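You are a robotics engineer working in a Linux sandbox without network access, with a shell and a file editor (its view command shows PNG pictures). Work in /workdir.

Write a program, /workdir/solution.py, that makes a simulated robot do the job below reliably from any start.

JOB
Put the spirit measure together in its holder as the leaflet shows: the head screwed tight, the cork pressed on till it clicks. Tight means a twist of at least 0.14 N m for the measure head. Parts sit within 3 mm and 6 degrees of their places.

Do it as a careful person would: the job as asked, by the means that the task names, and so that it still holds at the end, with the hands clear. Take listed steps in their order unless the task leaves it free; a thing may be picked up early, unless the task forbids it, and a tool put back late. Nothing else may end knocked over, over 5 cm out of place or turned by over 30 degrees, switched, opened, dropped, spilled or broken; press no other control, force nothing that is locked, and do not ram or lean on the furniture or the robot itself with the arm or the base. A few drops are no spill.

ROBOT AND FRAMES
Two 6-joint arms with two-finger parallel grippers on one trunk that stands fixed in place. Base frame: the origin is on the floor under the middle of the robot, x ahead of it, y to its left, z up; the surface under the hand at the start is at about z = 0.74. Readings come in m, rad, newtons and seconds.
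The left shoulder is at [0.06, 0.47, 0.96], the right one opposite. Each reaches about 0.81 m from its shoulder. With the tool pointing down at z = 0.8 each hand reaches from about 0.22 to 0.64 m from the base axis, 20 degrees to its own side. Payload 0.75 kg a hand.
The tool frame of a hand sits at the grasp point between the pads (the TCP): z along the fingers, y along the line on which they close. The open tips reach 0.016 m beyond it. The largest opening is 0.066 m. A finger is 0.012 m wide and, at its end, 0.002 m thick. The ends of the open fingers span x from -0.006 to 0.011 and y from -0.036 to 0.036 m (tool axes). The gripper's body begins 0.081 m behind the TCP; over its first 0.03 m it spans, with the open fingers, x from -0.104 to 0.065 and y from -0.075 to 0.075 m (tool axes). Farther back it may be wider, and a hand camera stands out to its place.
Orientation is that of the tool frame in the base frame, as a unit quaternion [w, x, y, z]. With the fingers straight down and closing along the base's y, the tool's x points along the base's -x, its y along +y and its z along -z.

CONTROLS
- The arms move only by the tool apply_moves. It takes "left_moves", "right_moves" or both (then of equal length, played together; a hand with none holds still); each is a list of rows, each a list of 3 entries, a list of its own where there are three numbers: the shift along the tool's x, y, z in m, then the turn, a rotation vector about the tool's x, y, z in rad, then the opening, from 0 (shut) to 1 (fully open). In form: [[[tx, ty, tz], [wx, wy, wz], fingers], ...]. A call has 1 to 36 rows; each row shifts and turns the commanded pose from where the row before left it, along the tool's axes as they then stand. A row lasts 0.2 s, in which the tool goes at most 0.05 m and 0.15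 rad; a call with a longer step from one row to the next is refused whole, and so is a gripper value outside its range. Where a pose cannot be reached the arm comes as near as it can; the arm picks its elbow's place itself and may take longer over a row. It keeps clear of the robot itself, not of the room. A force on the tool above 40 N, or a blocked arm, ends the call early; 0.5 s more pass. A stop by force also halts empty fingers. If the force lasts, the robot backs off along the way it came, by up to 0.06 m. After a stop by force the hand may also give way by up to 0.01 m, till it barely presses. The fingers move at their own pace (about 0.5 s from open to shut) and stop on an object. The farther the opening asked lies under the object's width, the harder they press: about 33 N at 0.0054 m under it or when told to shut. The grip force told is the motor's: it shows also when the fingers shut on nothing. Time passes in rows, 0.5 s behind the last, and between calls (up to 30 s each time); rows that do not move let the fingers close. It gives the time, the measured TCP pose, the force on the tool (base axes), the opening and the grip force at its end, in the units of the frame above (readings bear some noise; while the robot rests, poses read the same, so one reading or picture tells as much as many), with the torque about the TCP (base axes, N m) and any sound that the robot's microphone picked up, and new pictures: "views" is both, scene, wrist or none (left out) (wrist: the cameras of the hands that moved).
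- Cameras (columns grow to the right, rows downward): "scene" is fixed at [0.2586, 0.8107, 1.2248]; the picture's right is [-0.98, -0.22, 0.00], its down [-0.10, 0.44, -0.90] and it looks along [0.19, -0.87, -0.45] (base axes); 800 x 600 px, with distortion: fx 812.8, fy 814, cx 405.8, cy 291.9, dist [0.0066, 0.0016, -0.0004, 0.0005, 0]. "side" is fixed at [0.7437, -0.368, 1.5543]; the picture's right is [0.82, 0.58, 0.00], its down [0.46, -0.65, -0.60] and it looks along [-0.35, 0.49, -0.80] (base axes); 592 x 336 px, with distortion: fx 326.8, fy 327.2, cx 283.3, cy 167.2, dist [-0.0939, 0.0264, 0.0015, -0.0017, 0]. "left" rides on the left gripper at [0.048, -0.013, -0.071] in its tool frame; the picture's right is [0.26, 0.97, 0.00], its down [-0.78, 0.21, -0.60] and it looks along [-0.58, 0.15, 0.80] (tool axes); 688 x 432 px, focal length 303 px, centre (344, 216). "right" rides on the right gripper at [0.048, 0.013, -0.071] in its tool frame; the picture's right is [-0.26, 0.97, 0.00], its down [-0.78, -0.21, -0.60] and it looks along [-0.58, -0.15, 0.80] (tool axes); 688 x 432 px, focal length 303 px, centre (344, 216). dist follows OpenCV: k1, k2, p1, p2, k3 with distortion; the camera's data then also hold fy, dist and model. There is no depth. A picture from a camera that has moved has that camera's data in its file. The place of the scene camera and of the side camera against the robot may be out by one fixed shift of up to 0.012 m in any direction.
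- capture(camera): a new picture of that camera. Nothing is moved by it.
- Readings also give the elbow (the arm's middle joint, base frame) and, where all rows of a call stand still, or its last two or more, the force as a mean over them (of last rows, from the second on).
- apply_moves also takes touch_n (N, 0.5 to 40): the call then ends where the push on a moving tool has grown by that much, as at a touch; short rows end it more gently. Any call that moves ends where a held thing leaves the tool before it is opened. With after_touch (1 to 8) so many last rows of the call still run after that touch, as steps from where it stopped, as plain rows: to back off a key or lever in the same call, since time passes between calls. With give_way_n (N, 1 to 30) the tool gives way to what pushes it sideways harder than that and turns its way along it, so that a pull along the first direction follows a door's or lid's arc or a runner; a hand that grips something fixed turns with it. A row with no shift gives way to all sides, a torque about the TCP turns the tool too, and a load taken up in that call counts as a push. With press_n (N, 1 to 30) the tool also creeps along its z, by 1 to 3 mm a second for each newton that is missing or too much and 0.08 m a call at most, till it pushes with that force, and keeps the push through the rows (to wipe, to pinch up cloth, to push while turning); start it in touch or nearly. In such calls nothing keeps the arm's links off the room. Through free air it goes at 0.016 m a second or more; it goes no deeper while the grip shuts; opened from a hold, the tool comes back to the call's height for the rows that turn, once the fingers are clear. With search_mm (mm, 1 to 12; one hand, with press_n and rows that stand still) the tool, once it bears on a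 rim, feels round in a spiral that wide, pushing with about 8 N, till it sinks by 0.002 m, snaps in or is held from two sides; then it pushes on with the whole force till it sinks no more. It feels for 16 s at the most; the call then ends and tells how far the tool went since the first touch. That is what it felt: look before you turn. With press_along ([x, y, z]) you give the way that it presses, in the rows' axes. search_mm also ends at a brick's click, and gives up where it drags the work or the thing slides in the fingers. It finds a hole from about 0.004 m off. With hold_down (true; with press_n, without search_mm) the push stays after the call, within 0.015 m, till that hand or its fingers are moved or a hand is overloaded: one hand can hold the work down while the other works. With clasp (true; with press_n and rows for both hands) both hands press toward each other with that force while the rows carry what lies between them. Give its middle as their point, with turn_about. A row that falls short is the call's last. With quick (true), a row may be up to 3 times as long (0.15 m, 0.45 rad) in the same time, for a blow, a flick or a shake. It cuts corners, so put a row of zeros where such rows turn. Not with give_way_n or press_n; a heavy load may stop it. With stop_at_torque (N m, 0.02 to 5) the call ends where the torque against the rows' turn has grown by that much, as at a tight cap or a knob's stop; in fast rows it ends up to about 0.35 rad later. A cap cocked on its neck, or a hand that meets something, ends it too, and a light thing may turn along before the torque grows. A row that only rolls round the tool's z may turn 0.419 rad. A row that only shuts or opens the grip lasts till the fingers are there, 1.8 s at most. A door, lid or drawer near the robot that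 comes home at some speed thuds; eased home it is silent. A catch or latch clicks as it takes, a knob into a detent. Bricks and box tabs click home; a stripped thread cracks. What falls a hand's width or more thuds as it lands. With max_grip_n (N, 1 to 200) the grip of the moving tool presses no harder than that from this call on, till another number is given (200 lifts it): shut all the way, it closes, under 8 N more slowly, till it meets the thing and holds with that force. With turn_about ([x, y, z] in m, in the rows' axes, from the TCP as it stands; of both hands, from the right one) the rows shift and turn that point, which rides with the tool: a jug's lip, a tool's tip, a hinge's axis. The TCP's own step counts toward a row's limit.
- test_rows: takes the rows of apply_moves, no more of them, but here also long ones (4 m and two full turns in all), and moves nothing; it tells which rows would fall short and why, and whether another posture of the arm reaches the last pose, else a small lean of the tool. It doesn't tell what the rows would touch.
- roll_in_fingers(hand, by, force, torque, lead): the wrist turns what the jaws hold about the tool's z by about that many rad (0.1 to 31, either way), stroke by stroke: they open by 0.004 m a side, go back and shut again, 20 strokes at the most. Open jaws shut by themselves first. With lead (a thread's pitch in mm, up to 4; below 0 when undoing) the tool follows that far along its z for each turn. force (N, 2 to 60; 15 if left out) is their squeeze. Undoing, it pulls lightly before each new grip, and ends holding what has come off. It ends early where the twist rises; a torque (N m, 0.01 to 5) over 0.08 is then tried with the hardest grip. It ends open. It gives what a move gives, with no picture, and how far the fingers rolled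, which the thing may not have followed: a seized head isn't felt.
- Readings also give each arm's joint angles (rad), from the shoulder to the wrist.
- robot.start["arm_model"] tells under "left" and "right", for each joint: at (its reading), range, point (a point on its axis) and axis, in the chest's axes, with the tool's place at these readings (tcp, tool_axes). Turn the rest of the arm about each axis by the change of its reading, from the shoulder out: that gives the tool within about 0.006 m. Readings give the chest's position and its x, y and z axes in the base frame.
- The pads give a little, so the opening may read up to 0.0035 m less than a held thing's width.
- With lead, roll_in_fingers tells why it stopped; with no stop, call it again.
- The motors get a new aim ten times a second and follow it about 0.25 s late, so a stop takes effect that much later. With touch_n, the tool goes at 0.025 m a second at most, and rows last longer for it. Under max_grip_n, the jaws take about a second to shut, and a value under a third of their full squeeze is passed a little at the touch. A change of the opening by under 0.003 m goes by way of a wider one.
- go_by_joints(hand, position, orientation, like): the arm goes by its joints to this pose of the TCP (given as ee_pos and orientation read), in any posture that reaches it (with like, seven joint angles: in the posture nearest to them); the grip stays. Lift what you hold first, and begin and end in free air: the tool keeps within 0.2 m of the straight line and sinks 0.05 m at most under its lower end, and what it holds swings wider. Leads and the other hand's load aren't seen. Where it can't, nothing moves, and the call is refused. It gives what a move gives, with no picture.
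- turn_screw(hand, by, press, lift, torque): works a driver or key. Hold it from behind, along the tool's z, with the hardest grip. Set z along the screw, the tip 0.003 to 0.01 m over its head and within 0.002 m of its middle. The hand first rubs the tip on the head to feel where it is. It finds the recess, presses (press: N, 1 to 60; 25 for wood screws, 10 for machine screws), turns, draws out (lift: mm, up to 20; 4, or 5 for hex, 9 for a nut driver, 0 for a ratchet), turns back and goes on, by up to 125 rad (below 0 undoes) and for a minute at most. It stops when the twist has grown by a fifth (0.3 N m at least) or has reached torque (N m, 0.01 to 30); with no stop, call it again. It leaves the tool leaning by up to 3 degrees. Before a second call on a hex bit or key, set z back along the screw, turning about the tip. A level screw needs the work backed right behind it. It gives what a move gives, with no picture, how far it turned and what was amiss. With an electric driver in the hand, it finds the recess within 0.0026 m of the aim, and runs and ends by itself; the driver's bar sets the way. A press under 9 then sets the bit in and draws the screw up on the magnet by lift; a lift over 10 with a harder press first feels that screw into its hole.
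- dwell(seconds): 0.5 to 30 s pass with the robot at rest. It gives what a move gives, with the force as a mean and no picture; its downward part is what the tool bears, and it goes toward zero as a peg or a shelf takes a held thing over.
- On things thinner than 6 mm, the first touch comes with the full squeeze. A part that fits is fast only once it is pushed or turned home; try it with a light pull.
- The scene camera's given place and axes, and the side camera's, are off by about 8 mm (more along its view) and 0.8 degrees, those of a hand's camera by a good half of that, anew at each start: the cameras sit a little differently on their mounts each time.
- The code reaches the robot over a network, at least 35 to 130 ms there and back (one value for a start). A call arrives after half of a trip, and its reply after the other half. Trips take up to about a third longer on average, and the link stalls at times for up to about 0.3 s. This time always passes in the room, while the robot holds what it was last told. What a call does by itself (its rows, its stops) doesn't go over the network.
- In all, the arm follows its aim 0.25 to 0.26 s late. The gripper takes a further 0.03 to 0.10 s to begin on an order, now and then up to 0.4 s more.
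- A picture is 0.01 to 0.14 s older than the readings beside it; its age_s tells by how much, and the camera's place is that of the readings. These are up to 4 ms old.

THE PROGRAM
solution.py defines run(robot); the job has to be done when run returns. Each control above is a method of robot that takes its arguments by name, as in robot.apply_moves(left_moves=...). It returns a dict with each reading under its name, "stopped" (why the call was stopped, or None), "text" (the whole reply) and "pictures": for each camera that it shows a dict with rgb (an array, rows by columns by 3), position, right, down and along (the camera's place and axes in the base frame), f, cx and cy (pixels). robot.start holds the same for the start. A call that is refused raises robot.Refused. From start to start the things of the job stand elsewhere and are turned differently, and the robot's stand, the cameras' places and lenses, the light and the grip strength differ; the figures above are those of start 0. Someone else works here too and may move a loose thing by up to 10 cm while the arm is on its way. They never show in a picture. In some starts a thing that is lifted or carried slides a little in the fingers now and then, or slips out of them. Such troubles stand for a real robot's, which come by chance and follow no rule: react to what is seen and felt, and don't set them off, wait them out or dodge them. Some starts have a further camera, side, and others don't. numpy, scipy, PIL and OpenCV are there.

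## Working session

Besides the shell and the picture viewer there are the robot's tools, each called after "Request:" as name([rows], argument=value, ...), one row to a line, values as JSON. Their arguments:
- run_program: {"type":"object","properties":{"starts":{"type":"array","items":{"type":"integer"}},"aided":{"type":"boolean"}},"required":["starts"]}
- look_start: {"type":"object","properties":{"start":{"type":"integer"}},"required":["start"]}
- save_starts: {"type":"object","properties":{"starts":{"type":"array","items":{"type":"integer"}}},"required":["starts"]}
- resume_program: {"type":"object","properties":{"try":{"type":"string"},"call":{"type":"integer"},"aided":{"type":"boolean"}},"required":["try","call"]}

Start 0 reads:
time: 0.0
left_ee_pos: [0.3505, 0.2288, 1.0258]
left_orientation: [-0.003, 0.001, 1.0, 0.004]
left_contact_force: [-0.6, -0.6, -0.6]
left_moment: [0.03, 0.02, 0.0]
left_grip_width: 0.0661
left_grip_force: 0.0
left_joint angles: [0.693, 0.073, 0.0, 1.595, -0.002, 1.484, 0.691]
left_elbow: [0.1221, 0.4181, 1.2551]
right_ee_pos: [0.3497, -0.0544, 0.9788]
right_orientation: [-0.004, 0.0, 1.0, -0.006]
right_contact_force: [-0.1, -0.2, -1.4]
right_moment: [0.03, 0.01, -0.02]
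right_grip_width: 0.0661
right_grip_force: 0.1
right_joint angles: [0.963, 0.559, 0.0, 1.028, 0.0, 1.569, 0.962]
right_elbow: [0.1801, -0.2981, 1.1831]
chest position: [0.0001, 0.0001, 0.96]
chest axes: [[1.0, 0.0, 0.0], [0.0, 1.0, 0.0], [0.0, 0.0, 1.0]]
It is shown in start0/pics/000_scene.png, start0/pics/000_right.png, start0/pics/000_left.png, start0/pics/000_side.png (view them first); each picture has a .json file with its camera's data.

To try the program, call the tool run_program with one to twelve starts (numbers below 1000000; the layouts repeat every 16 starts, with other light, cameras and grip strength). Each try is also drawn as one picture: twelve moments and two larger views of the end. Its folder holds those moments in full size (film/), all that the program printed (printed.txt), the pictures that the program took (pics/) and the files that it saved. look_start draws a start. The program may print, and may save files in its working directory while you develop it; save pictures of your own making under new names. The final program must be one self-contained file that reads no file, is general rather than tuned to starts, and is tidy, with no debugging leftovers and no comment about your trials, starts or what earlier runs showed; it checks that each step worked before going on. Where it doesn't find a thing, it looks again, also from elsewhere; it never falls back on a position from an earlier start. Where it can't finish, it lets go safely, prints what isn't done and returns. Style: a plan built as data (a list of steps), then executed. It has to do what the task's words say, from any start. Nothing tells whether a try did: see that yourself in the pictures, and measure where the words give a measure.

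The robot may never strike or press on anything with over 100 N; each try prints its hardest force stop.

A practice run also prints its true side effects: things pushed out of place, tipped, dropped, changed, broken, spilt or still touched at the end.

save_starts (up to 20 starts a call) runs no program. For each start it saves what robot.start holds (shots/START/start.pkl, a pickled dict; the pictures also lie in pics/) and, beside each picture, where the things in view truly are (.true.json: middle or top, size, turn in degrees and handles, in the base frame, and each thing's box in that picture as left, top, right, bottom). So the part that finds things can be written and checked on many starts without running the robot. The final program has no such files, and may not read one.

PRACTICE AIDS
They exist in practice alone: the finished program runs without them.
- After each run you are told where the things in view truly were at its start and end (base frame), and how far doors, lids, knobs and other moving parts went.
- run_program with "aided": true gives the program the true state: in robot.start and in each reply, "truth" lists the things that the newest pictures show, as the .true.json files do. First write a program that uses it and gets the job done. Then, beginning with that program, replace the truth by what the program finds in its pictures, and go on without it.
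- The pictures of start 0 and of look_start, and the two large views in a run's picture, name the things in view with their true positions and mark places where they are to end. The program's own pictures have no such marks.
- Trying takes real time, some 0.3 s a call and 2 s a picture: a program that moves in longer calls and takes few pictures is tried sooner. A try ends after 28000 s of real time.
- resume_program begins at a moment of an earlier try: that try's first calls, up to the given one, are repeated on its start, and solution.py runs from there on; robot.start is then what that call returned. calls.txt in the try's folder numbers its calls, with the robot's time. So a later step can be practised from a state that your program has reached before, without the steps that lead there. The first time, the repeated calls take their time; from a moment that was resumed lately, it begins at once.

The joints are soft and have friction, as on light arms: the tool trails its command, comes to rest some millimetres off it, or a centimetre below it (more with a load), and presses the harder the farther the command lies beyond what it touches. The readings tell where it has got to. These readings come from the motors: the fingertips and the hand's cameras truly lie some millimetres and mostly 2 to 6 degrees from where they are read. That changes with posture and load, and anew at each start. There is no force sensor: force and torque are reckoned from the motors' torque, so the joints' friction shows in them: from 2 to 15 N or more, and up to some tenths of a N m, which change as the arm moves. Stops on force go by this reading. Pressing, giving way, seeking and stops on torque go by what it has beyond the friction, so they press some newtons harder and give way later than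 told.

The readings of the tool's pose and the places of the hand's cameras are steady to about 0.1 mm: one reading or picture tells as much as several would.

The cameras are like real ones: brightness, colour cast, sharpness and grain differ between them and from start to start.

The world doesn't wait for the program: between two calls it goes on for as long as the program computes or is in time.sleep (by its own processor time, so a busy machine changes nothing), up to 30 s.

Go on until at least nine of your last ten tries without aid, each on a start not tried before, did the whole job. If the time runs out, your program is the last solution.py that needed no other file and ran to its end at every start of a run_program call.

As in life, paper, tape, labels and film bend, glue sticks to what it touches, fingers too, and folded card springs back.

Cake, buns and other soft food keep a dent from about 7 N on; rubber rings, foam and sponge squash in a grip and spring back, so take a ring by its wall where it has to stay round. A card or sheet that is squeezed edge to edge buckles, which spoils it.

```bash
cd /workdir; ls -laR . | head -80; for f in start0/pics/*.json; do echo $f; cat $f; echo; done
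```

```text
.:
total 16
drwxr-xr-x  4 agent agent 4096 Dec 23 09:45 .
drwxr-xr-x 22 root  root  4096 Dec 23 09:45 ..
drwxr-xr-x  2 agent agent 4096 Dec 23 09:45 pics
drwxr-xr-x  3 agent agent 4096 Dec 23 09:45 start0

./pics:
total 8
drwxr-xr-x 2 agent agent 4096 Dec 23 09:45 .
drwxr-xr-x 4 agent agent 4096 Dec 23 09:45 ..

./start0:
total 12
drwxr-xr-x 3 agent agent 4096 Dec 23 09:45 .
drwxr-xr-x 4 agent agent 4096 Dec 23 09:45 ..
drwxr-xr-x 2 agent agent 4096 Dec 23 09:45 pics

./start0/pics:
total 1824
drwxr-xr-x 2 agent agent   4096 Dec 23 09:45 .
drwxr-xr-x 3 agent agent   4096 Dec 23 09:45 ..
-rw-r--r-- 1 agent agent    195 Jan  1  1970 000_left.json
-rw-r--r-- 1 agent agent 401383 Jan  1  1970 000_left.png
-rw-r--r-- 1 agent agent    199 Jan  1  1970 000_right.json
-rw-r--r-- 1 agent agent 415939 Jan  1  1970 000_right.png
-rw-r--r-- 1 agent agent    275 Jan  1  1970 000_scene.json
-rw-r--r-- 1 agent agent 730835 Jan  1  1970 000_scene.png
-rw-r--r-- 1 agent agent    274 Jan  1  1970 000_side.json
-rw-r--r-- 1 agent agent 289625 Jan  1  1970 000_side.png
start0/pics/000_left.json
{"position": [0.3024, 0.2158, 1.0963], "right": [-0.2564, 0.9665, 0.0102], "down": [0.7798, 0.2007, 0.5931], "along": [0.5712, 0.16, -0.805], "f": 303.2, "cx": 344.0, "cy": 216.0, "age_s": 0.037}
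start0/pics/000_right.json
{"position": [0.3015, -0.0396, 1.049], "right": [0.2534, 0.9673, -0.0118], "down": [0.7801, -0.1971, 0.5937], "along": [0.572, -0.1597, -0.8046], "f": 303.2, "cx": 344.0, "cy": 216.0, "age_s": 0.043}
start0/pics/000_scene.json
{"position": [0.2586, 0.8107, 1.2248], "right": [-0.9762, -0.217, 0.0], "down": [-0.0968, 0.4355, -0.895], "along": [0.1942, -0.8736, -0.4461], "f": 812.8, "cx": 405.8, "cy": 291.9, "fy": 814.0, "dist": [0.0066, 0.0016, -0.0004, 0.0005, 0], "model": "radial", "age_s": 0.052}
start0/pics/000_side.json
{"position": [0.7437, -0.368, 1.5543], "right": [0.8175, 0.576, 0.0], "down": [0.4593, -0.652, -0.6033], "along": [-0.3475, 0.4932, -0.7975], "f": 326.8, "cx": 283.3, "cy": 167.2, "fy": 327.2, "dist": [-0.0939, 0.0264, 0.0015, -0.0017, 0], "model": "radial", "age_s": 0.035}
```

View /workdir/start0/pics/000_scene.png

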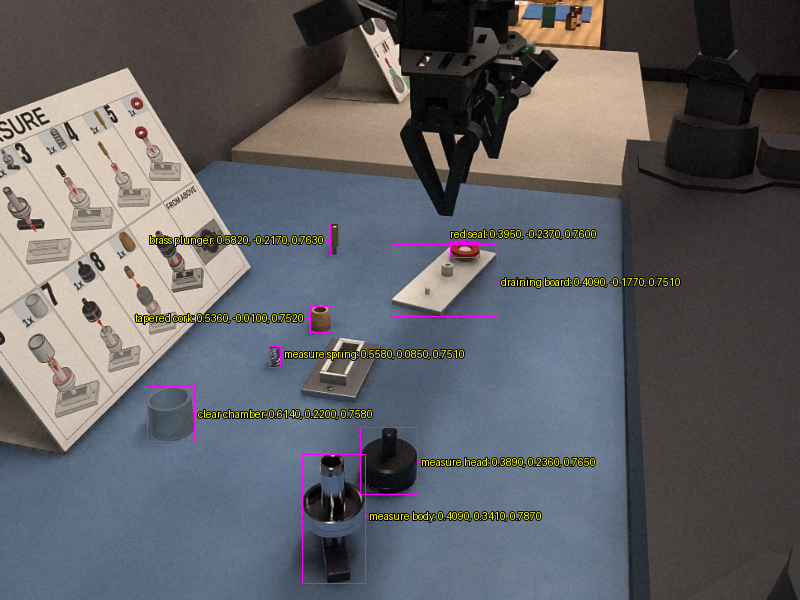

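View /workdir/start0/pics/000_right.png

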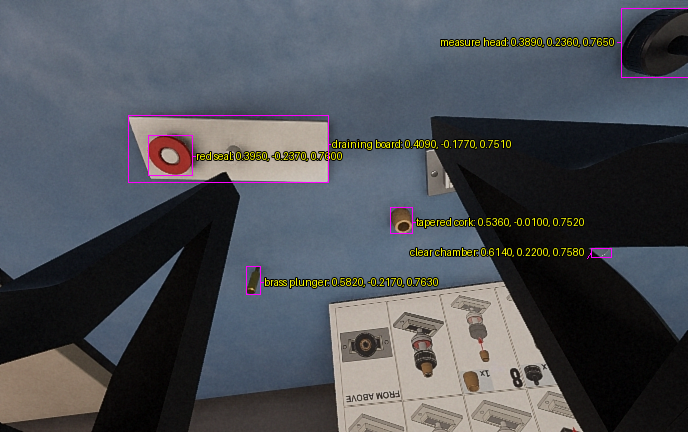

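View /workdir/start0/pics/000_left.png

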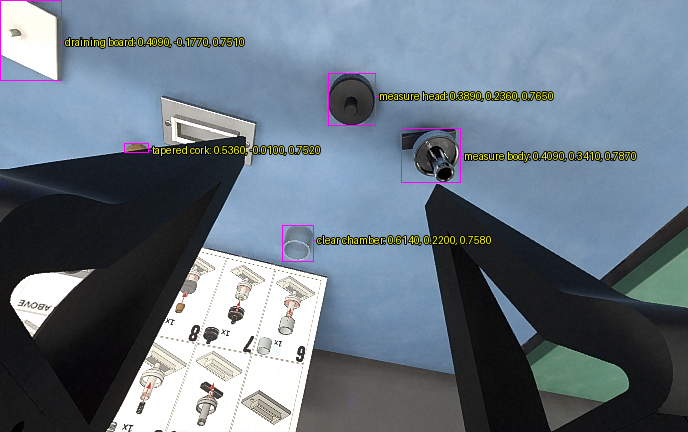

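View /workdir/start0/pics/000_side.png

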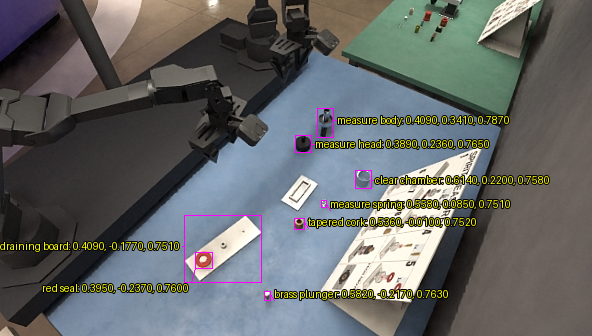

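Request:
save_starts(starts=[0,1,2,3,4,5,6,7,8,9,10,11,12,13,14,15])

```text
shots/0: start.pkl, pics/000_scene.true.json, pics/000_right.true.json, pics/000_left.true.json, pics/000_side.true.json
shots/1: start.pkl, pics/000_scene.true.json, pics/000_right.true.json, pics/000_left.true.json, pics/000_side.true.json
shots/2: start.pkl, pics/000_scene.true.json, pics/000_right.true.json, pics/000_left.true.json, pics/000_side.true.json
shots/3: start.pkl, pics/000_scene.true.json, pics/000_right.true.json, pics/000_left.true.json, pics/000_side.true.json
shots/4: start.pkl, pics/000_scene.true.json, pics/000_right.true.json, pics/000_left.true.json, pics/000_side.true.json
shots/5: start.pkl, pics/000_scene.true.json, pics/000_right.true.json, pics/000_left.true.json, pics/000_side.true.json
shots/6: start.pkl, pics/000_scene.true.json, pics/000_right.true.json, pics/000_left.true.json, pics/000_side.true.json
shots/7: start.pkl, pics/000_scene.true.json, pics/000_right.true.json, pics/000_left.true.json, pics/000_side.true.json
shots/8: start.pkl, pics/000_scene.true.json, pics/000_right.true.json, pics/000_left.true.json, pics/000_side.true.json
shots/9: start.pkl, pics/000_scene.true.json, pics/000_right.true.json, pics/000_left.true.json, pics/000_side.true.json
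shots/10: start.pkl, pics/000_scene.true.json, pics/000_right.true.json, pics/000_left.true.json, pics/000_side.true.json
shots/11: start.pkl, pics/000_scene.true.json, pics/000_right.true.json, pics/000_left.true.json, pics/000_side.true.json
shots/12: start.pkl, pics/000_scene.true.json, pics/000_right.true.json, pics/000_left.true.json, pics/000_side.true.json
shots/13: start.pkl, pics/000_scene.true.json, pics/000_right.true.json, pics/000_left.true.json, pics/000_side.true.json
shots/14: start.pkl, pics/000_scene.true.json, pics/000_right.true.json, pics/000_left.true.json, pics/000_side.true.json
shots/15: start.pkl, pics/000_scene.true.json, pics/000_right.true.json, pics/000_left.true.json, pics/000_side.true.json
```

```bash
cd /workdir; nproc; free -g; python3 -c "
import sys, numpy, scipy, cv2, PIL; print(sys.version, numpy.__version__, scipy.__version__, cv2.__version__, PIL.__version__)"; pip list 2>/dev/null
```

```text
2
               total        used        free      shared  buff/cache   available
Mem:               3           0           3           0           0           3
Swap:              0           0           0
3.13.15 (main, Aug  5 2026, 12:25:43) [GCC 15.3.0] 2.3.5 1.16.1 4.12.0 12.3.0
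```

```bash
cd /workdir; ls -R shots/0; cat shots/0/pics/000_scene.true.json; echo; cat shots/0/pics/000_left.true.json; echo; python3 -c "
import pickle, numpy as np
s=pickle.load(open('shots/0/start.pkl','rb'))
for k,v in s.items():
    if k=='pictures':
        for c,p in v.items(): print(c,{a:(b.shape if isinstance(b,np.ndarray) else b) for a,b in p.items()})
    else: print(k,':',v)
"
```

```text
shots/0:
pics
start.pkl

shots/0/pics:
000_left.json
000_left.png
000_left.true.json
000_right.json
000_right.png
000_right.true.json
000_scene.json
000_scene.png
000_scene.true.json
000_side.json
000_side.png
000_side.true.json
{"time_s": 0.0, "things": [{"name": "measure body", "centre": [0.409, 0.341, 0.787], "size": [0.064, 0.049, 0.094], "yaw": -67.0, "tilt": 0, "foot_top_z": [0.74, 0.834], "box": [302, 454, 365, 583]}, {"name": "measure spring", "centre": [0.558, 0.085, 0.751], "size": [0.012, 0.011, 0.022], "yaw": 25.0, "tilt": 0, "foot_top_z": [0.74, 0.762], "box": [269, 346, 280, 367]}, {"name": "brass plunger", "centre": [0.582, -0.217, 0.763], "size": [0.012, 0.012, 0.046], "yaw": -53.0, "tilt": 0, "foot_top_z": [0.74, 0.786], "box": [330, 223, 339, 255]}, {"name": "red seal", "centre": [0.395, -0.237, 0.76], "size": [0.042, 0.042, 0.005], "yaw": -103.0, "tilt": 0, "foot_top_z": [0.758, 0.763], "box": [450, 242, 479, 257]}, {"name": "clear chamber", "centre": [0.614, 0.22, 0.758], "size": [0.042, 0.042, 0.036], "yaw": -66.0, "tilt": 0, "foot_top_z": [0.74, 0.776], "box": [147, 386, 194, 441]}, {"name": "measure head", "centre": [0.389, 0.236, 0.765], "size": [0.051, 0.051, 0.051], "yaw": 154.0, "tilt": 0, "foot_top_z": [0.74, 0.791], "box": [360, 427, 417, 494]}, {"name": "tapered cork", "centre": [0.536, -0.01, 0.752], "size": [0.025, 0.025, 0.024], "yaw": 179.0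, "tilt": 0, "foot_top_z": [0.74, 0.764], "box": [310, 306, 331, 332]}, {"name": "draining board", "centre": [0.409, -0.177, 0.751], "size": [0.2, 0.07, 0.023], "yaw": -103.0, "tilt": 0, "foot_top_z": [0.74, 0.763], "box": [391, 244, 497, 316]}]}
{"time_s": 0.0, "things": [{"name": "measure body", "centre": [0.409, 0.341, 0.787], "size": [0.064, 0.049, 0.094], "yaw": -67.0, "tilt": 0, "foot_top_z": [0.74, 0.834], "box": [401, 128, 460, 182]}, {"name": "measure spring", "centre": [0.558, 0.085, 0.751], "size": [0.012, 0.011, 0.022], "yaw": 25.0, "tilt": 0, "foot_top_z": [0.74, 0.762]}, {"name": "brass plunger", "centre": [0.582, -0.217, 0.763], "size": [0.012, 0.012, 0.046], "yaw": -53.0, "tilt": 0, "foot_top_z": [0.74, 0.786]}, {"name": "red seal", "centre": [0.395, -0.237, 0.76], "size": [0.042, 0.042, 0.005], "yaw": -103.0, "tilt": 0, "foot_top_z": [0.758, 0.763]}, {"name": "clear chamber", "centre": [0.614, 0.22, 0.758], "size": [0.042, 0.042, 0.036], "yaw": -66.0, "tilt": 0, "foot_top_z": [0.74, 0.776], "box": [282, 225, 313, 261]}, {"name": "measure head", "centre": [0.389, 0.236, 0.765], "size": [0.051, 0.051, 0.051], "yaw": 154.0, "tilt": 0, "foot_top_z": [0.74, 0.791], "box": [328, 73, 375, 125]}, {"name": "tapered cork", "centre": [0.536, -0.01, 0.752], "size": [0.025, 0.025, 0.024], "yaw": 179.0, "tilt": 0, "foot_top_z": [0.74, 0.764], "box": [124, 143, 148, 152]}, {"name": "draining board", "centre": [0.409, -0.177, 0.751], "size": [0.2, 0.07, 0.023], "yaw": -103.0, "tilt": 0, "foot_top_z": [0.74, 0.763], "box": [0, 0, 61, 80]}]}
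stopped : None
text : time: 0.0
left_ee_pos: [0.3505, 0.2288, 1.0258]
left_orientation: [-0.003, 0.001, 1.0, 0.004]
left_contact_force: [-0.6, -0.6, -0.6]
left_moment: [0.03, 0.02, 0.0]
left_grip_width: 0.0661
left_grip_force: 0.0
left_joint angles: [0.693, 0.073, 0.0, 1.595, -0.002, 1.484, 0.691]
left_elbow: [0.1221, 0.4181, 1.2551]
right_ee_pos: [0.3497, -0.0544, 0.9788]
right_orientation: [-0.004, 0.0, 1.0, -0.006]
right_contact_force: [-0.1, -0.2, -1.4]
right_moment: [0.03, 0.01, -0.02]
right_grip_width: 0.0661
right_grip_force: 0.1
right_joint angles: [0.963, 0.559, 0.0, 1.028, 0.0, 1.569, 0.962]
right_elbow: [0.1801, -0.2981, 1.1831]
chest position: [0.0001, 0.0001, 0.96]
chest axes: [[1.0, 0.0, 0.0], [0.0, 1.0, 0.0], [0.0, 0.0, 1.0]]
time : 0.0
left_ee_pos : [0.3505, 0.2288, 1.0258]
left_orientation : [-0.003, 0.001, 1.0, 0.004]
left_contact_force : [-0.6, -0.6, -0.6]
left_moment : [0.03, 0.02, 0.0]
left_grip_width : 0.0661
left_grip_force : 0.0
left_joint angles : [0.693, 0.073, 0.0, 1.595, -0.002, 1.484, 0.691]
left_elbow : [0.1221, 0.4181, 1.2551]
right_ee_pos : [0.3497, -0.0544, 0.9788]
right_orientation : [-0.004, 0.0, 1.0, -0.006]
right_contact_force : [-0.1, -0.2, -1.4]
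right_moment : [0.03, 0.01, -0.02]
right_grip_width : 0.0661
right_grip_force : 0.1
right_joint angles : [0.963, 0.559, 0.0, 1.028, 0.0, 1.569, 0.962]
right_elbow : [0.1801, -0.2981, 1.1831]
chest position : [0.0001, 0.0001, 0.96]
chest axes : [[1.0, 0.0, 0.0], [0.0, 1.0, 0.0], [0.0, 0.0, 1.0]]
scene {'position': (3,), 'right': (3,), 'down': (3,), 'along': (3,), 'f': 812.8, 'cx': 405.8, 'cy': 291.9, 'fy': 814.0, 'dist': (5,), 'model': 'radial', 'age_s': 0.052, 'rgb': (600, 800, 3)}
right {'position': (3,), 'right': (3,), 'down': (3,), 'along': (3,), 'f': 303.2, 'cx': 344.0, 'cy': 216.0, 'age_s': 0.043, 'rgb': (432, 688, 3)}
left {'position': (3,), 'right': (3,), 'down': (3,), 'along': (3,), 'f': 303.2, 'cx': 344.0, 'cy': 216.0, 'age_s': 0.037, 'rgb': (432, 688, 3)}
side {'position': (3,), 'right': (3,), 'down': (3,), 'along': (3,), 'f': 326.8, 'cx': 283.3, 'cy': 167.2, 'fy': 327.2, 'dist': (5,), 'model': 'radial', 'age_s': 0.035, 'rgb': (336, 592, 3)}
arm_model : {'left': {'at': [0.69342, 0.07295, 0.0, 1.59541, -0.00122, 1.48388, 0.69132], 'range': [[-3.05433, 3.05433], [-1.81514, 1.22173], [0.0, 0.0], [0.03491, 3.10669], [-3.05433, 3.05433], [-1.8326, 2.19911], [-3.05433, 3.05433]], 'point': [[0.06, 0.47, -0.048], [0.06, 0.47, 0.0], [0.06, 0.47, 0.0], [0.1225, 0.4181, 0.2949], [0.2755, 0.2908, 0.2754], [0.3521, 0.2272, 0.2656], [0.3513, 0.228, 0.1609]], 'axis': [[0.0, 0.0, -1.0], [0.6392, 0.769, 0.0], [0.0, 0.0, 0.0], [0.6392, 0.769, 0.0], [-0.7654, 0.6362, 0.0974], [0.6393, 0.7689, 0.0013], [0.0074, -0.0078, 0.9999]], 'slides': [False, False, False, False, False, False, False], 'tcp': [0.3507, 0.2288, 0.0659], 'tool_axes': [[-1.0, 0.0015, 0.0066], [0.0016, 1.0, 0.0078], [-0.0066, 0.0078, -0.9999]]}, 'right': {'at': [0.96272, 0.55781, 0.0, 1.02782, -0.0007, 1.5694, 0.96115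], 'range': [[-3.05433, 3.05433], [-1.81514, 1.22173], [0.0, 0.0], [0.03491, 3.10669], [-3.05433, 3.05433], [-1.8326, 2.19911], [-3.05433, 3.05433]], 'point': [[0.06, -0.47, -0.0481], [0.06, -0.47, 0.0], [0.06, -0.47, 0.0], [0.1796, -0.2982, 0.223], [0.2938, -0.1341, 0.22], [0.3509, -0.052, 0.2186], [0.3502, -0.0532, 0.1138]], 'axis': [[0.0, 0.0, 1.0], [-0.8208, 0.5712, 0.0], [0.0, 0.0, 0.0], [-0.8208, 0.5712, 0.0], [0.5712, 0.8207, -0.0148], [-0.8208, 0.5712, -0.0008], [-0.0071, -0.0115, -0.9999]], 'slides': [False, False, False, False, False, False, False], 'tcp': [0.3496, -0.0543, 0.0188], 'tool_axes': [[-1.0, -0.0008, 0.0063], [-0.0009, 0.9999, -0.0115], [-0.0063, -0.0115, -0.9999]]}}
```

```bash
cd /workdir; python3 -c "
import json,glob
for i in range(16):
    d={}
    for f in glob.glob(f'shots/{i}/pics/*.true.json'):
        for t in json.load(open(f))['things']: d[t['name']]=t
    print('start',i, [f.split('_')[-1] for f in glob.glob(f'shots/{i}/pics/*.png')])
    for n,t in d.items(): print('   ',n.ljust(16),t['centre'],t['size'],t['yaw'],t['tilt'],t['foot_top_z'], {k:v for k,v in t.items() if k not in ('name','centre','size','yaw','tilt','foot_top_z','box')})
"
python3 -c "
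from PIL import Image
ims=[Image.open(f'/workdir/shots/{i}/pics/000_scene.png') for i in range(16)]
print([im.size for im in ims])
for k in range(4):
    W=Image.new('RGB',(1600,1200))
    for j in range(4): W.paste(ims[k*4+j].resize((800,600)),((j%2)*800,(j//2)*600))
    W.save(f'/workdir/pics/scenes{k}.png')
"
```

```text
start 0 ['scene.png', 'left.png', 'right.png', 'side.png']
    measure body     [0.409, 0.341, 0.787] [0.064, 0.049, 0.094] -67.0 0 [0.74, 0.834] {}
    measure spring   [0.558, 0.085, 0.751] [0.012, 0.011, 0.022] 25.0 0 [0.74, 0.762] {}
    brass plunger    [0.582, -0.217, 0.763] [0.012, 0.012, 0.046] -53.0 0 [0.74, 0.786] {}
    red seal         [0.395, -0.237, 0.76] [0.042, 0.042, 0.005] -103.0 0 [0.758, 0.763] {}
    clear chamber    [0.614, 0.22, 0.758] [0.042, 0.042, 0.036] -66.0 0 [0.74, 0.776] {}
    measure head     [0.389, 0.236, 0.765] [0.051, 0.051, 0.051] 154.0 0 [0.74, 0.791] {}
    tapered cork     [0.536, -0.01, 0.752] [0.025, 0.025, 0.024] 179.0 0 [0.74, 0.764] {}
    draining board   [0.409, -0.177, 0.751] [0.2, 0.07, 0.023] -103.0 0 [0.74, 0.763] {}
start 1 ['scene.png', 'left.png', 'right.png', 'side.png']
    measure body     [0.565, 0.283, 0.787] [0.064, 0.049, 0.094] 50.0 0 [0.74, 0.834] {}
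    measure spring   [0.614, -0.045, 0.751] [0.012, 0.011, 0.022] 178.0 0 [0.74, 0.762] {}
    brass plunger    [0.486, -0.081, 0.763] [0.012, 0.012, 0.046] 76.0 0 [0.74, 0.786] {}
    red seal         [0.359, -0.185, 0.76] [0.042, 0.042, 0.005] -111.0 0 [0.758, 0.763] {}
    clear chamber    [0.461, 0.096, 0.758] [0.042, 0.042, 0.036] -71.0 0 [0.74, 0.776] {}
    measure head     [0.455, 0.275, 0.765] [0.051, 0.051, 0.051] -10.0 0 [0.74, 0.791] {}
    tapered cork     [0.542, -0.16, 0.752] [0.025, 0.025, 0.024] 124.0 0 [0.74, 0.764] {}
    draining board   [0.381, -0.128, 0.751] [0.2, 0.07, 0.023] -111.0 0 [0.74, 0.763] {}
start 2 ['scene.png', 'left.png', 'right.png', 'side.png']
    measure body     [0.568, 0.023, 0.787] [0.064, 0.049, 0.094] 73.0 0 [0.74, 0.834] {}
    measure spring   [0.504, -0.106, 0.751] [0.012, 0.011, 0.022] -142.0 0 [0.74, 0.762] {}
    brass plunger    [0.527, -0.163, 0.763] [0.012, 0.012, 0.046] 119.0 0 [0.74, 0.786] {}
    red seal         [0.49, -0.378, 0.76] [0.042, 0.042, 0.005] -102.0 0 [0.758, 0.763] {}
    clear chamber    [0.444, 0.097, 0.758] [0.042, 0.042, 0.036] -155.0 0 [0.74, 0.776] {}
    measure head     [0.523, 0.163, 0.765] [0.051, 0.051, 0.051] -102.0 0 [0.74, 0.791] {}
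    tapered cork     [0.376, 0.043, 0.752] [0.025, 0.025, 0.024] 144.0 0 [0.74, 0.764] {}
    draining board   [0.503, -0.317, 0.751] [0.2, 0.07, 0.023] -102.0 0 [0.74, 0.763] {}
start 3 ['scene.png', 'left.png', 'right.png', 'side.png']
    measure body     [0.432, 0.109, 0.787] [0.064, 0.049, 0.094] -108.0 0 [0.74, 0.834] {}
    measure spring   [0.538, -0.068, 0.751] [0.012, 0.011, 0.022] 67.0 0 [0.74, 0.762] {}
    brass plunger    [0.438, -0.173, 0.763] [0.012, 0.012, 0.046] -84.0 0 [0.74, 0.786] {}
    red seal         [0.623, -0.265, 0.76] [0.042, 0.042, 0.005] -86.0 0 [0.758, 0.763] {}
    clear chamber    [0.479, 0.424, 0.758] [0.042, 0.042, 0.036] -39.0 0 [0.74, 0.776] {}
    measure head     [0.64, 0.358, 0.765] [0.051, 0.051, 0.051] -75.0 0 [0.74, 0.791] {}
    tapered cork     [0.419, -0.071, 0.752] [0.025, 0.025, 0.024] -63.0 0 [0.74, 0.764] {}
    draining board   [0.619, -0.203, 0.751] [0.2, 0.07, 0.023] -86.0 0 [0.74, 0.763] {}
start 4 ['scene.png', 'left.png', 'right.png', 'side.png']
    measure body     [0.549, -0.067, 0.787] [0.064, 0.049, 0.094] -38.0 0 [0.74, 0.834] {}
    measure spring   [0.51, 0.059, 0.751] [0.012, 0.011, 0.022] -137.0 0 [0.74, 0.762] {}
    brass plunger    [0.354, -0.214, 0.763] [0.012, 0.012, 0.046] -65.0 0 [0.74, 0.786] {}
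    red seal         [0.508, -0.349, 0.76] [0.042, 0.042, 0.005] -92.0 0 [0.758, 0.763] {}
    clear chamber    [0.486, 0.107, 0.758] [0.042, 0.042, 0.036] 1.0 0 [0.74, 0.776] {}
    measure head     [0.335, 0.031, 0.765] [0.051, 0.051, 0.051] -39.0 0 [0.74, 0.791] {}
    tapered cork     [0.411, -0.202, 0.752] [0.025, 0.025, 0.024] 139.0 0 [0.74, 0.764] {}
    draining board   [0.51, -0.287, 0.751] [0.2, 0.07, 0.023] -92.0 0 [0.74, 0.763] {}
    leaflet          [0.706, -0.194, 0.873] [0.42, 0.193, 0.265] -89.0 0 [0.74, 1.005] {}
start 5 ['scene.png', 'left.png', 'right.png', 'side.png']
    measure body     [0.449, 0.067, 0.787] [0.064, 0.049, 0.094] -54.0 0 [0.74, 0.834] {}
    measure spring   [0.572, 0.006, 0.751] [0.012, 0.011, 0.022] 118.0 0 [0.74, 0.762] {}
    brass plunger    [0.359, -0.032, 0.763] [0.012, 0.012, 0.046] -55.0 0 [0.74, 0.786] {}
    red seal         [0.511, -0.34, 0.76] [0.042, 0.042, 0.005] -90.0 0 [0.758, 0.763] {}
    clear chamber    [0.564, 0.211, 0.758] [0.042, 0.042, 0.036] 97.0 0 [0.74, 0.776] {}
    measure head     [0.552, -0.099, 0.765] [0.051, 0.051, 0.051] -52.0 0 [0.74, 0.791] {}
    tapered cork     [0.374, -0.133, 0.752] [0.025, 0.025, 0.024] 137.0 0 [0.74, 0.764] {}
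    draining board   [0.511, -0.278, 0.751] [0.2, 0.07, 0.023] -90.0 0 [0.74, 0.763] {}
start 6 ['scene.png', 'left.png', 'right.png', 'side.png']
    measure body     [0.449, 0.253, 0.787] [0.064, 0.049, 0.094] -38.0 0 [0.74, 0.834] {}
    measure spring   [0.547, -0.142, 0.751] [0.012, 0.011, 0.022] -3.0 0 [0.74, 0.762] {}
    brass plunger    [0.471, -0.157, 0.763] [0.012, 0.012, 0.046] -91.0 0 [0.74, 0.786] {}
    red seal         [0.377, -0.226, 0.76] [0.042, 0.042, 0.005] -89.0 0 [0.758, 0.763] {}
    clear chamber    [0.303, 0.133, 0.758] [0.042, 0.042, 0.036] 9.0 0 [0.74, 0.776] {}
    measure head     [0.415, 0.08, 0.765] [0.051, 0.051, 0.051] 4.0 0 [0.74, 0.791] {}
    tapered cork     [0.525, -0.227, 0.752] [0.025, 0.025, 0.024] 90.0 0 [0.74, 0.764] {}
    draining board   [0.376, -0.164, 0.751] [0.2, 0.07, 0.023] -89.0 0 [0.74, 0.763] {}
start 7 ['scene.png', 'left.png', 'right.png', 'side.png']
    measure body     [0.588, 0.241, 0.787] [0.064, 0.049, 0.094] -169.0 0 [0.74, 0.834] {}
    measure spring   [0.615, 0.086, 0.751] [0.012, 0.011, 0.022] -48.0 0 [0.74, 0.762] {}
    brass plunger    [0.502, -0.272, 0.763] [0.012, 0.012, 0.046] 57.0 0 [0.74, 0.786] {}
    red seal         [0.451, -0.167, 0.76] [0.042, 0.042, 0.005] -99.0 0 [0.758, 0.763] {}
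    clear chamber    [0.362, 0.137, 0.758] [0.042, 0.042, 0.036] -48.0 0 [0.74, 0.776] {}
    measure head     [0.664, 0.353, 0.765] [0.051, 0.051, 0.051] -145.0 0 [0.74, 0.791] {}
    tapered cork     [0.576, -0.177, 0.752] [0.025, 0.025, 0.024] -10.0 0 [0.74, 0.764] {}
    draining board   [0.461, -0.106, 0.751] [0.2, 0.07, 0.023] -99.0 0 [0.74, 0.763] {}
start 8 ['scene.png', 'left.png', 'right.png', 'side.png']
    measure body     [0.357, 0.141, 0.787] [0.064, 0.049, 0.094] -117.0 0 [0.74, 0.834] {}
    measure spring   [0.346, 0.073, 0.751] [0.012, 0.011, 0.022] -11.0 0 [0.74, 0.762] {}
    brass plunger    [0.586, 0.021, 0.763] [0.012, 0.012, 0.046] -2.0 0 [0.74, 0.786] {}
    red seal         [0.374, -0.207, 0.76] [0.042, 0.042, 0.005] -72.0 0 [0.758, 0.763] {}
    clear chamber    [0.344, 0.287, 0.758] [0.042, 0.042, 0.036] -179.0 0 [0.74, 0.776] {}
    measure head     [0.461, 0.415, 0.765] [0.051, 0.051, 0.051] -81.0 0 [0.74, 0.791] {}
    tapered cork     [0.55, -0.188, 0.752] [0.025, 0.025, 0.024] -112.0 0 [0.74, 0.764] {}
    draining board   [0.355, -0.148, 0.751] [0.2, 0.07, 0.023] -72.0 0 [0.74, 0.763] {}
    leaflet          [0.732, 0.098, 0.873] [0.42, 0.193, 0.265] -83.0 0 [0.74, 1.005] {}
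start 9 ['scene.png', 'left.png', 'right.png', 'side.png']
    measure body     [0.371, 0.145, 0.787] [0.064, 0.049, 0.094] 24.0 0 [0.74, 0.834] {}
    measure spring   [0.372, -0.177, 0.759] [0.012, 0.011, 0.022] 157.0 0 [0.748, 0.77] {}
    brass plunger    [0.538, -0.054, 0.763] [0.012, 0.012, 0.046] 91.0 0 [0.74, 0.786] {}
    red seal         [0.385, -0.262, 0.76] [0.042, 0.042, 0.005] -58.0 0 [0.758, 0.763] {}
    clear chamber    [0.32, 0.312, 0.758] [0.042, 0.042, 0.036] 153.0 0 [0.74, 0.776] {}
    measure head     [0.515, 0.362, 0.765] [0.051, 0.051, 0.051] 163.0 0 [0.74, 0.791] {}
    tapered cork     [0.545, -0.113, 0.752] [0.025, 0.025, 0.024] -95.0 0 [0.74, 0.764] {}
    blue tasting glass [0.53, -0.97, 0.77] [0.052, 0.052, 0.06] -90.0 0 [0.74, 0.8] {}
start 10 ['scene.png', 'left.png', 'right.png', 'side.png']
    measure body     [0.413, -0.148, 0.787] [0.064, 0.049, 0.094] 80.0 0 [0.74, 0.834] {}
    measure spring   [0.501, -0.059, 0.751] [0.012, 0.011, 0.022] -102.0 0 [0.74, 0.762] {}
    brass plunger    [0.354, -0.153, 0.763] [0.012, 0.012, 0.046] -39.0 0 [0.74, 0.786] {}
    red seal         [0.56, -0.249, 0.76] [0.042, 0.042, 0.005] -74.0 0 [0.758, 0.763] {}
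    clear chamber    [0.387, 0.336, 0.758] [0.042, 0.042, 0.036] -172.0 0 [0.74, 0.776] {}
    measure head     [0.409, 0.146, 0.765] [0.051, 0.051, 0.051] -131.0 0 [0.74, 0.791] {}
    tapered cork     [0.421, -0.215, 0.752] [0.025, 0.025, 0.024] -70.0 0 [0.74, 0.764] {}
    draining board   [0.543, -0.189, 0.751] [0.2, 0.07, 0.023] -74.0 0 [0.74, 0.763] {}
start 11 ['scene.png', 'left.png', 'right.png', 'side.png']
    measure body     [0.519, 0.225, 0.787] [0.064, 0.049, 0.094] -46.0 0 [0.74, 0.834] {}
    measure spring   [0.519, -0.163, 0.751] [0.012, 0.011, 0.022] 79.0 0 [0.74, 0.762] {}
    brass plunger    [0.402, -0.024, 0.763] [0.012, 0.012, 0.046] 98.0 0 [0.74, 0.786] {}
    red seal         [0.405, -0.262, 0.76] [0.042, 0.042, 0.005] -80.0 0 [0.758, 0.763] {}
    clear chamber    [0.318, 0.083, 0.758] [0.042, 0.042, 0.036] 131.0 0 [0.74, 0.776] {}
    measure head     [0.564, 0.334, 0.765] [0.051, 0.051, 0.051] 9.0 0 [0.74, 0.791] {}
    tapered cork     [0.554, 0.144, 0.752] [0.025, 0.025, 0.024] -160.0 0 [0.74, 0.764] {}
    draining board   [0.394, -0.201, 0.751] [0.2, 0.07, 0.023] -80.0 0 [0.74, 0.763] {}
start 12 ['scene.png', 'left.png', 'right.png', 'side.png']
    measure body     [0.386, 0.111, 0.787] [0.064, 0.049, 0.094] -124.0 0 [0.74, 0.834] {}
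    measure spring   [0.512, -0.16, 0.751] [0.012, 0.011, 0.022] -165.0 0 [0.74, 0.762] {}
    brass plunger    [0.504, -0.235, 0.771] [0.012, 0.012, 0.046] 177.0 0 [0.748, 0.794] {}
    red seal         [0.479, -0.348, 0.76] [0.042, 0.042, 0.005] -87.0 0 [0.758, 0.763] {}
    clear chamber    [0.507, 0.254, 0.758] [0.042, 0.042, 0.036] 104.0 0 [0.74, 0.776] {}
    measure head     [0.602, 0.233, 0.765] [0.051, 0.051, 0.051] -13.0 0 [0.74, 0.791] {}
    tapered cork     [0.532, 0.038, 0.752] [0.025, 0.025, 0.024] -152.0 0 [0.74, 0.764] {}
    draining board   [0.475, -0.286, 0.751] [0.2, 0.07, 0.023] -87.0 0 [0.74, 0.763] {}
start 13 ['scene.png', 'left.png', 'right.png', 'side.png']
    measure body     [0.556, 0.204, 0.787] [0.064, 0.049, 0.094] -79.0 0 [0.74, 0.834] {}
    measure spring   [0.659, -0.13, 0.751] [0.012, 0.011, 0.022] 94.0 0 [0.74, 0.762] {}
    brass plunger    [0.62, -0.299, 0.763] [0.012, 0.012, 0.046] 134.0 0 [0.74, 0.786] {}
    red seal         [0.407, -0.248, 0.76] [0.042, 0.042, 0.005] -102.0 0 [0.758, 0.763] {}
    clear chamber    [0.422, 0.201, 0.758] [0.042, 0.042, 0.036] 138.0 0 [0.74, 0.776] {}
    measure head     [0.449, 0.294, 0.765] [0.051, 0.051, 0.051] -77.0 0 [0.74, 0.791] {}
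    tapered cork     [0.38, 0.102, 0.752] [0.025, 0.025, 0.024] 0.0 0 [0.74, 0.764] {}
    draining board   [0.419, -0.188, 0.751] [0.2, 0.07, 0.023] -102.0 0 [0.74, 0.763] {}
    leaflet          [0.776, 0.136, 0.873] [0.42, 0.193, 0.265] -100.0 0 [0.74, 1.005] {}
start 14 ['scene.png', 'left.png', 'right.png', 'side.png']
    measure body     [0.567, -0.02, 0.787] [0.064, 0.049, 0.094] -153.0 0 [0.74, 0.834] {}
    measure spring   [0.535, -0.107, 0.751] [0.012, 0.011, 0.022] -6.0 0 [0.74, 0.762] {}
    brass plunger    [0.477, -0.124, 0.771] [0.012, 0.012, 0.046] -176.0 0 [0.748, 0.794] {}
    red seal         [0.532, -0.388, 0.76] [0.042, 0.042, 0.005] -102.0 0 [0.758, 0.763] {}
    clear chamber    [0.436, 0.139, 0.758] [0.042, 0.042, 0.036] 10.0 0 [0.74, 0.776] {}
    measure head     [0.684, 0.147, 0.765] [0.051, 0.051, 0.051] -65.0 0 [0.74, 0.791] {}
    tapered cork     [0.616, -0.142, 0.752] [0.025, 0.025, 0.024] 104.0 0 [0.74, 0.764] {}
    draining board   [0.545, -0.327, 0.751] [0.2, 0.07, 0.023] -102.0 0 [0.74, 0.763] {}
    leaflet          [0.77, -0.124, 0.873] [0.42, 0.193, 0.265] -83.0 0 [0.74, 1.005] {}
start 15 ['scene.png', 'left.png', 'right.png', 'side.png']
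    measure body     [0.393, 0.09, 0.787] [0.064, 0.049, 0.094] 85.0 0 [0.74, 0.834] {}
    measure spring   [0.389, -0.122, 0.751] [0.012, 0.011, 0.022] 110.0 0 [0.74, 0.762] {}
    brass plunger    [0.419, -0.01, 0.763] [0.012, 0.012, 0.046] -156.0 0 [0.74, 0.786] {}
    red seal         [0.593, -0.255, 0.76] [0.042, 0.042, 0.005] -73.0 0 [0.758, 0.763] {}
    clear chamber    [0.41, 0.18, 0.758] [0.042, 0.042, 0.036] -46.0 0 [0.74, 0.776] {}
    measure head     [0.502, 0.109, 0.765] [0.051, 0.051, 0.051] -58.0 0 [0.74, 0.791] {}
    tapered cork     [0.512, -0.373, 0.752] [0.025, 0.025, 0.024] 61.0 0 [0.74, 0.764] {}
    draining board   [0.575, -0.196, 0.751] [0.2, 0.07, 0.023] -73.0 0 [0.74, 0.763] {}
[(800, 600), (800, 600), (800, 600), (800, 600), (800, 600), (800, 600), (800, 600), (800, 600), (800, 600), (800, 600), (800, 600), (800, 600), (800, 600), (800, 600), (800, 600), (800, 600)]
```

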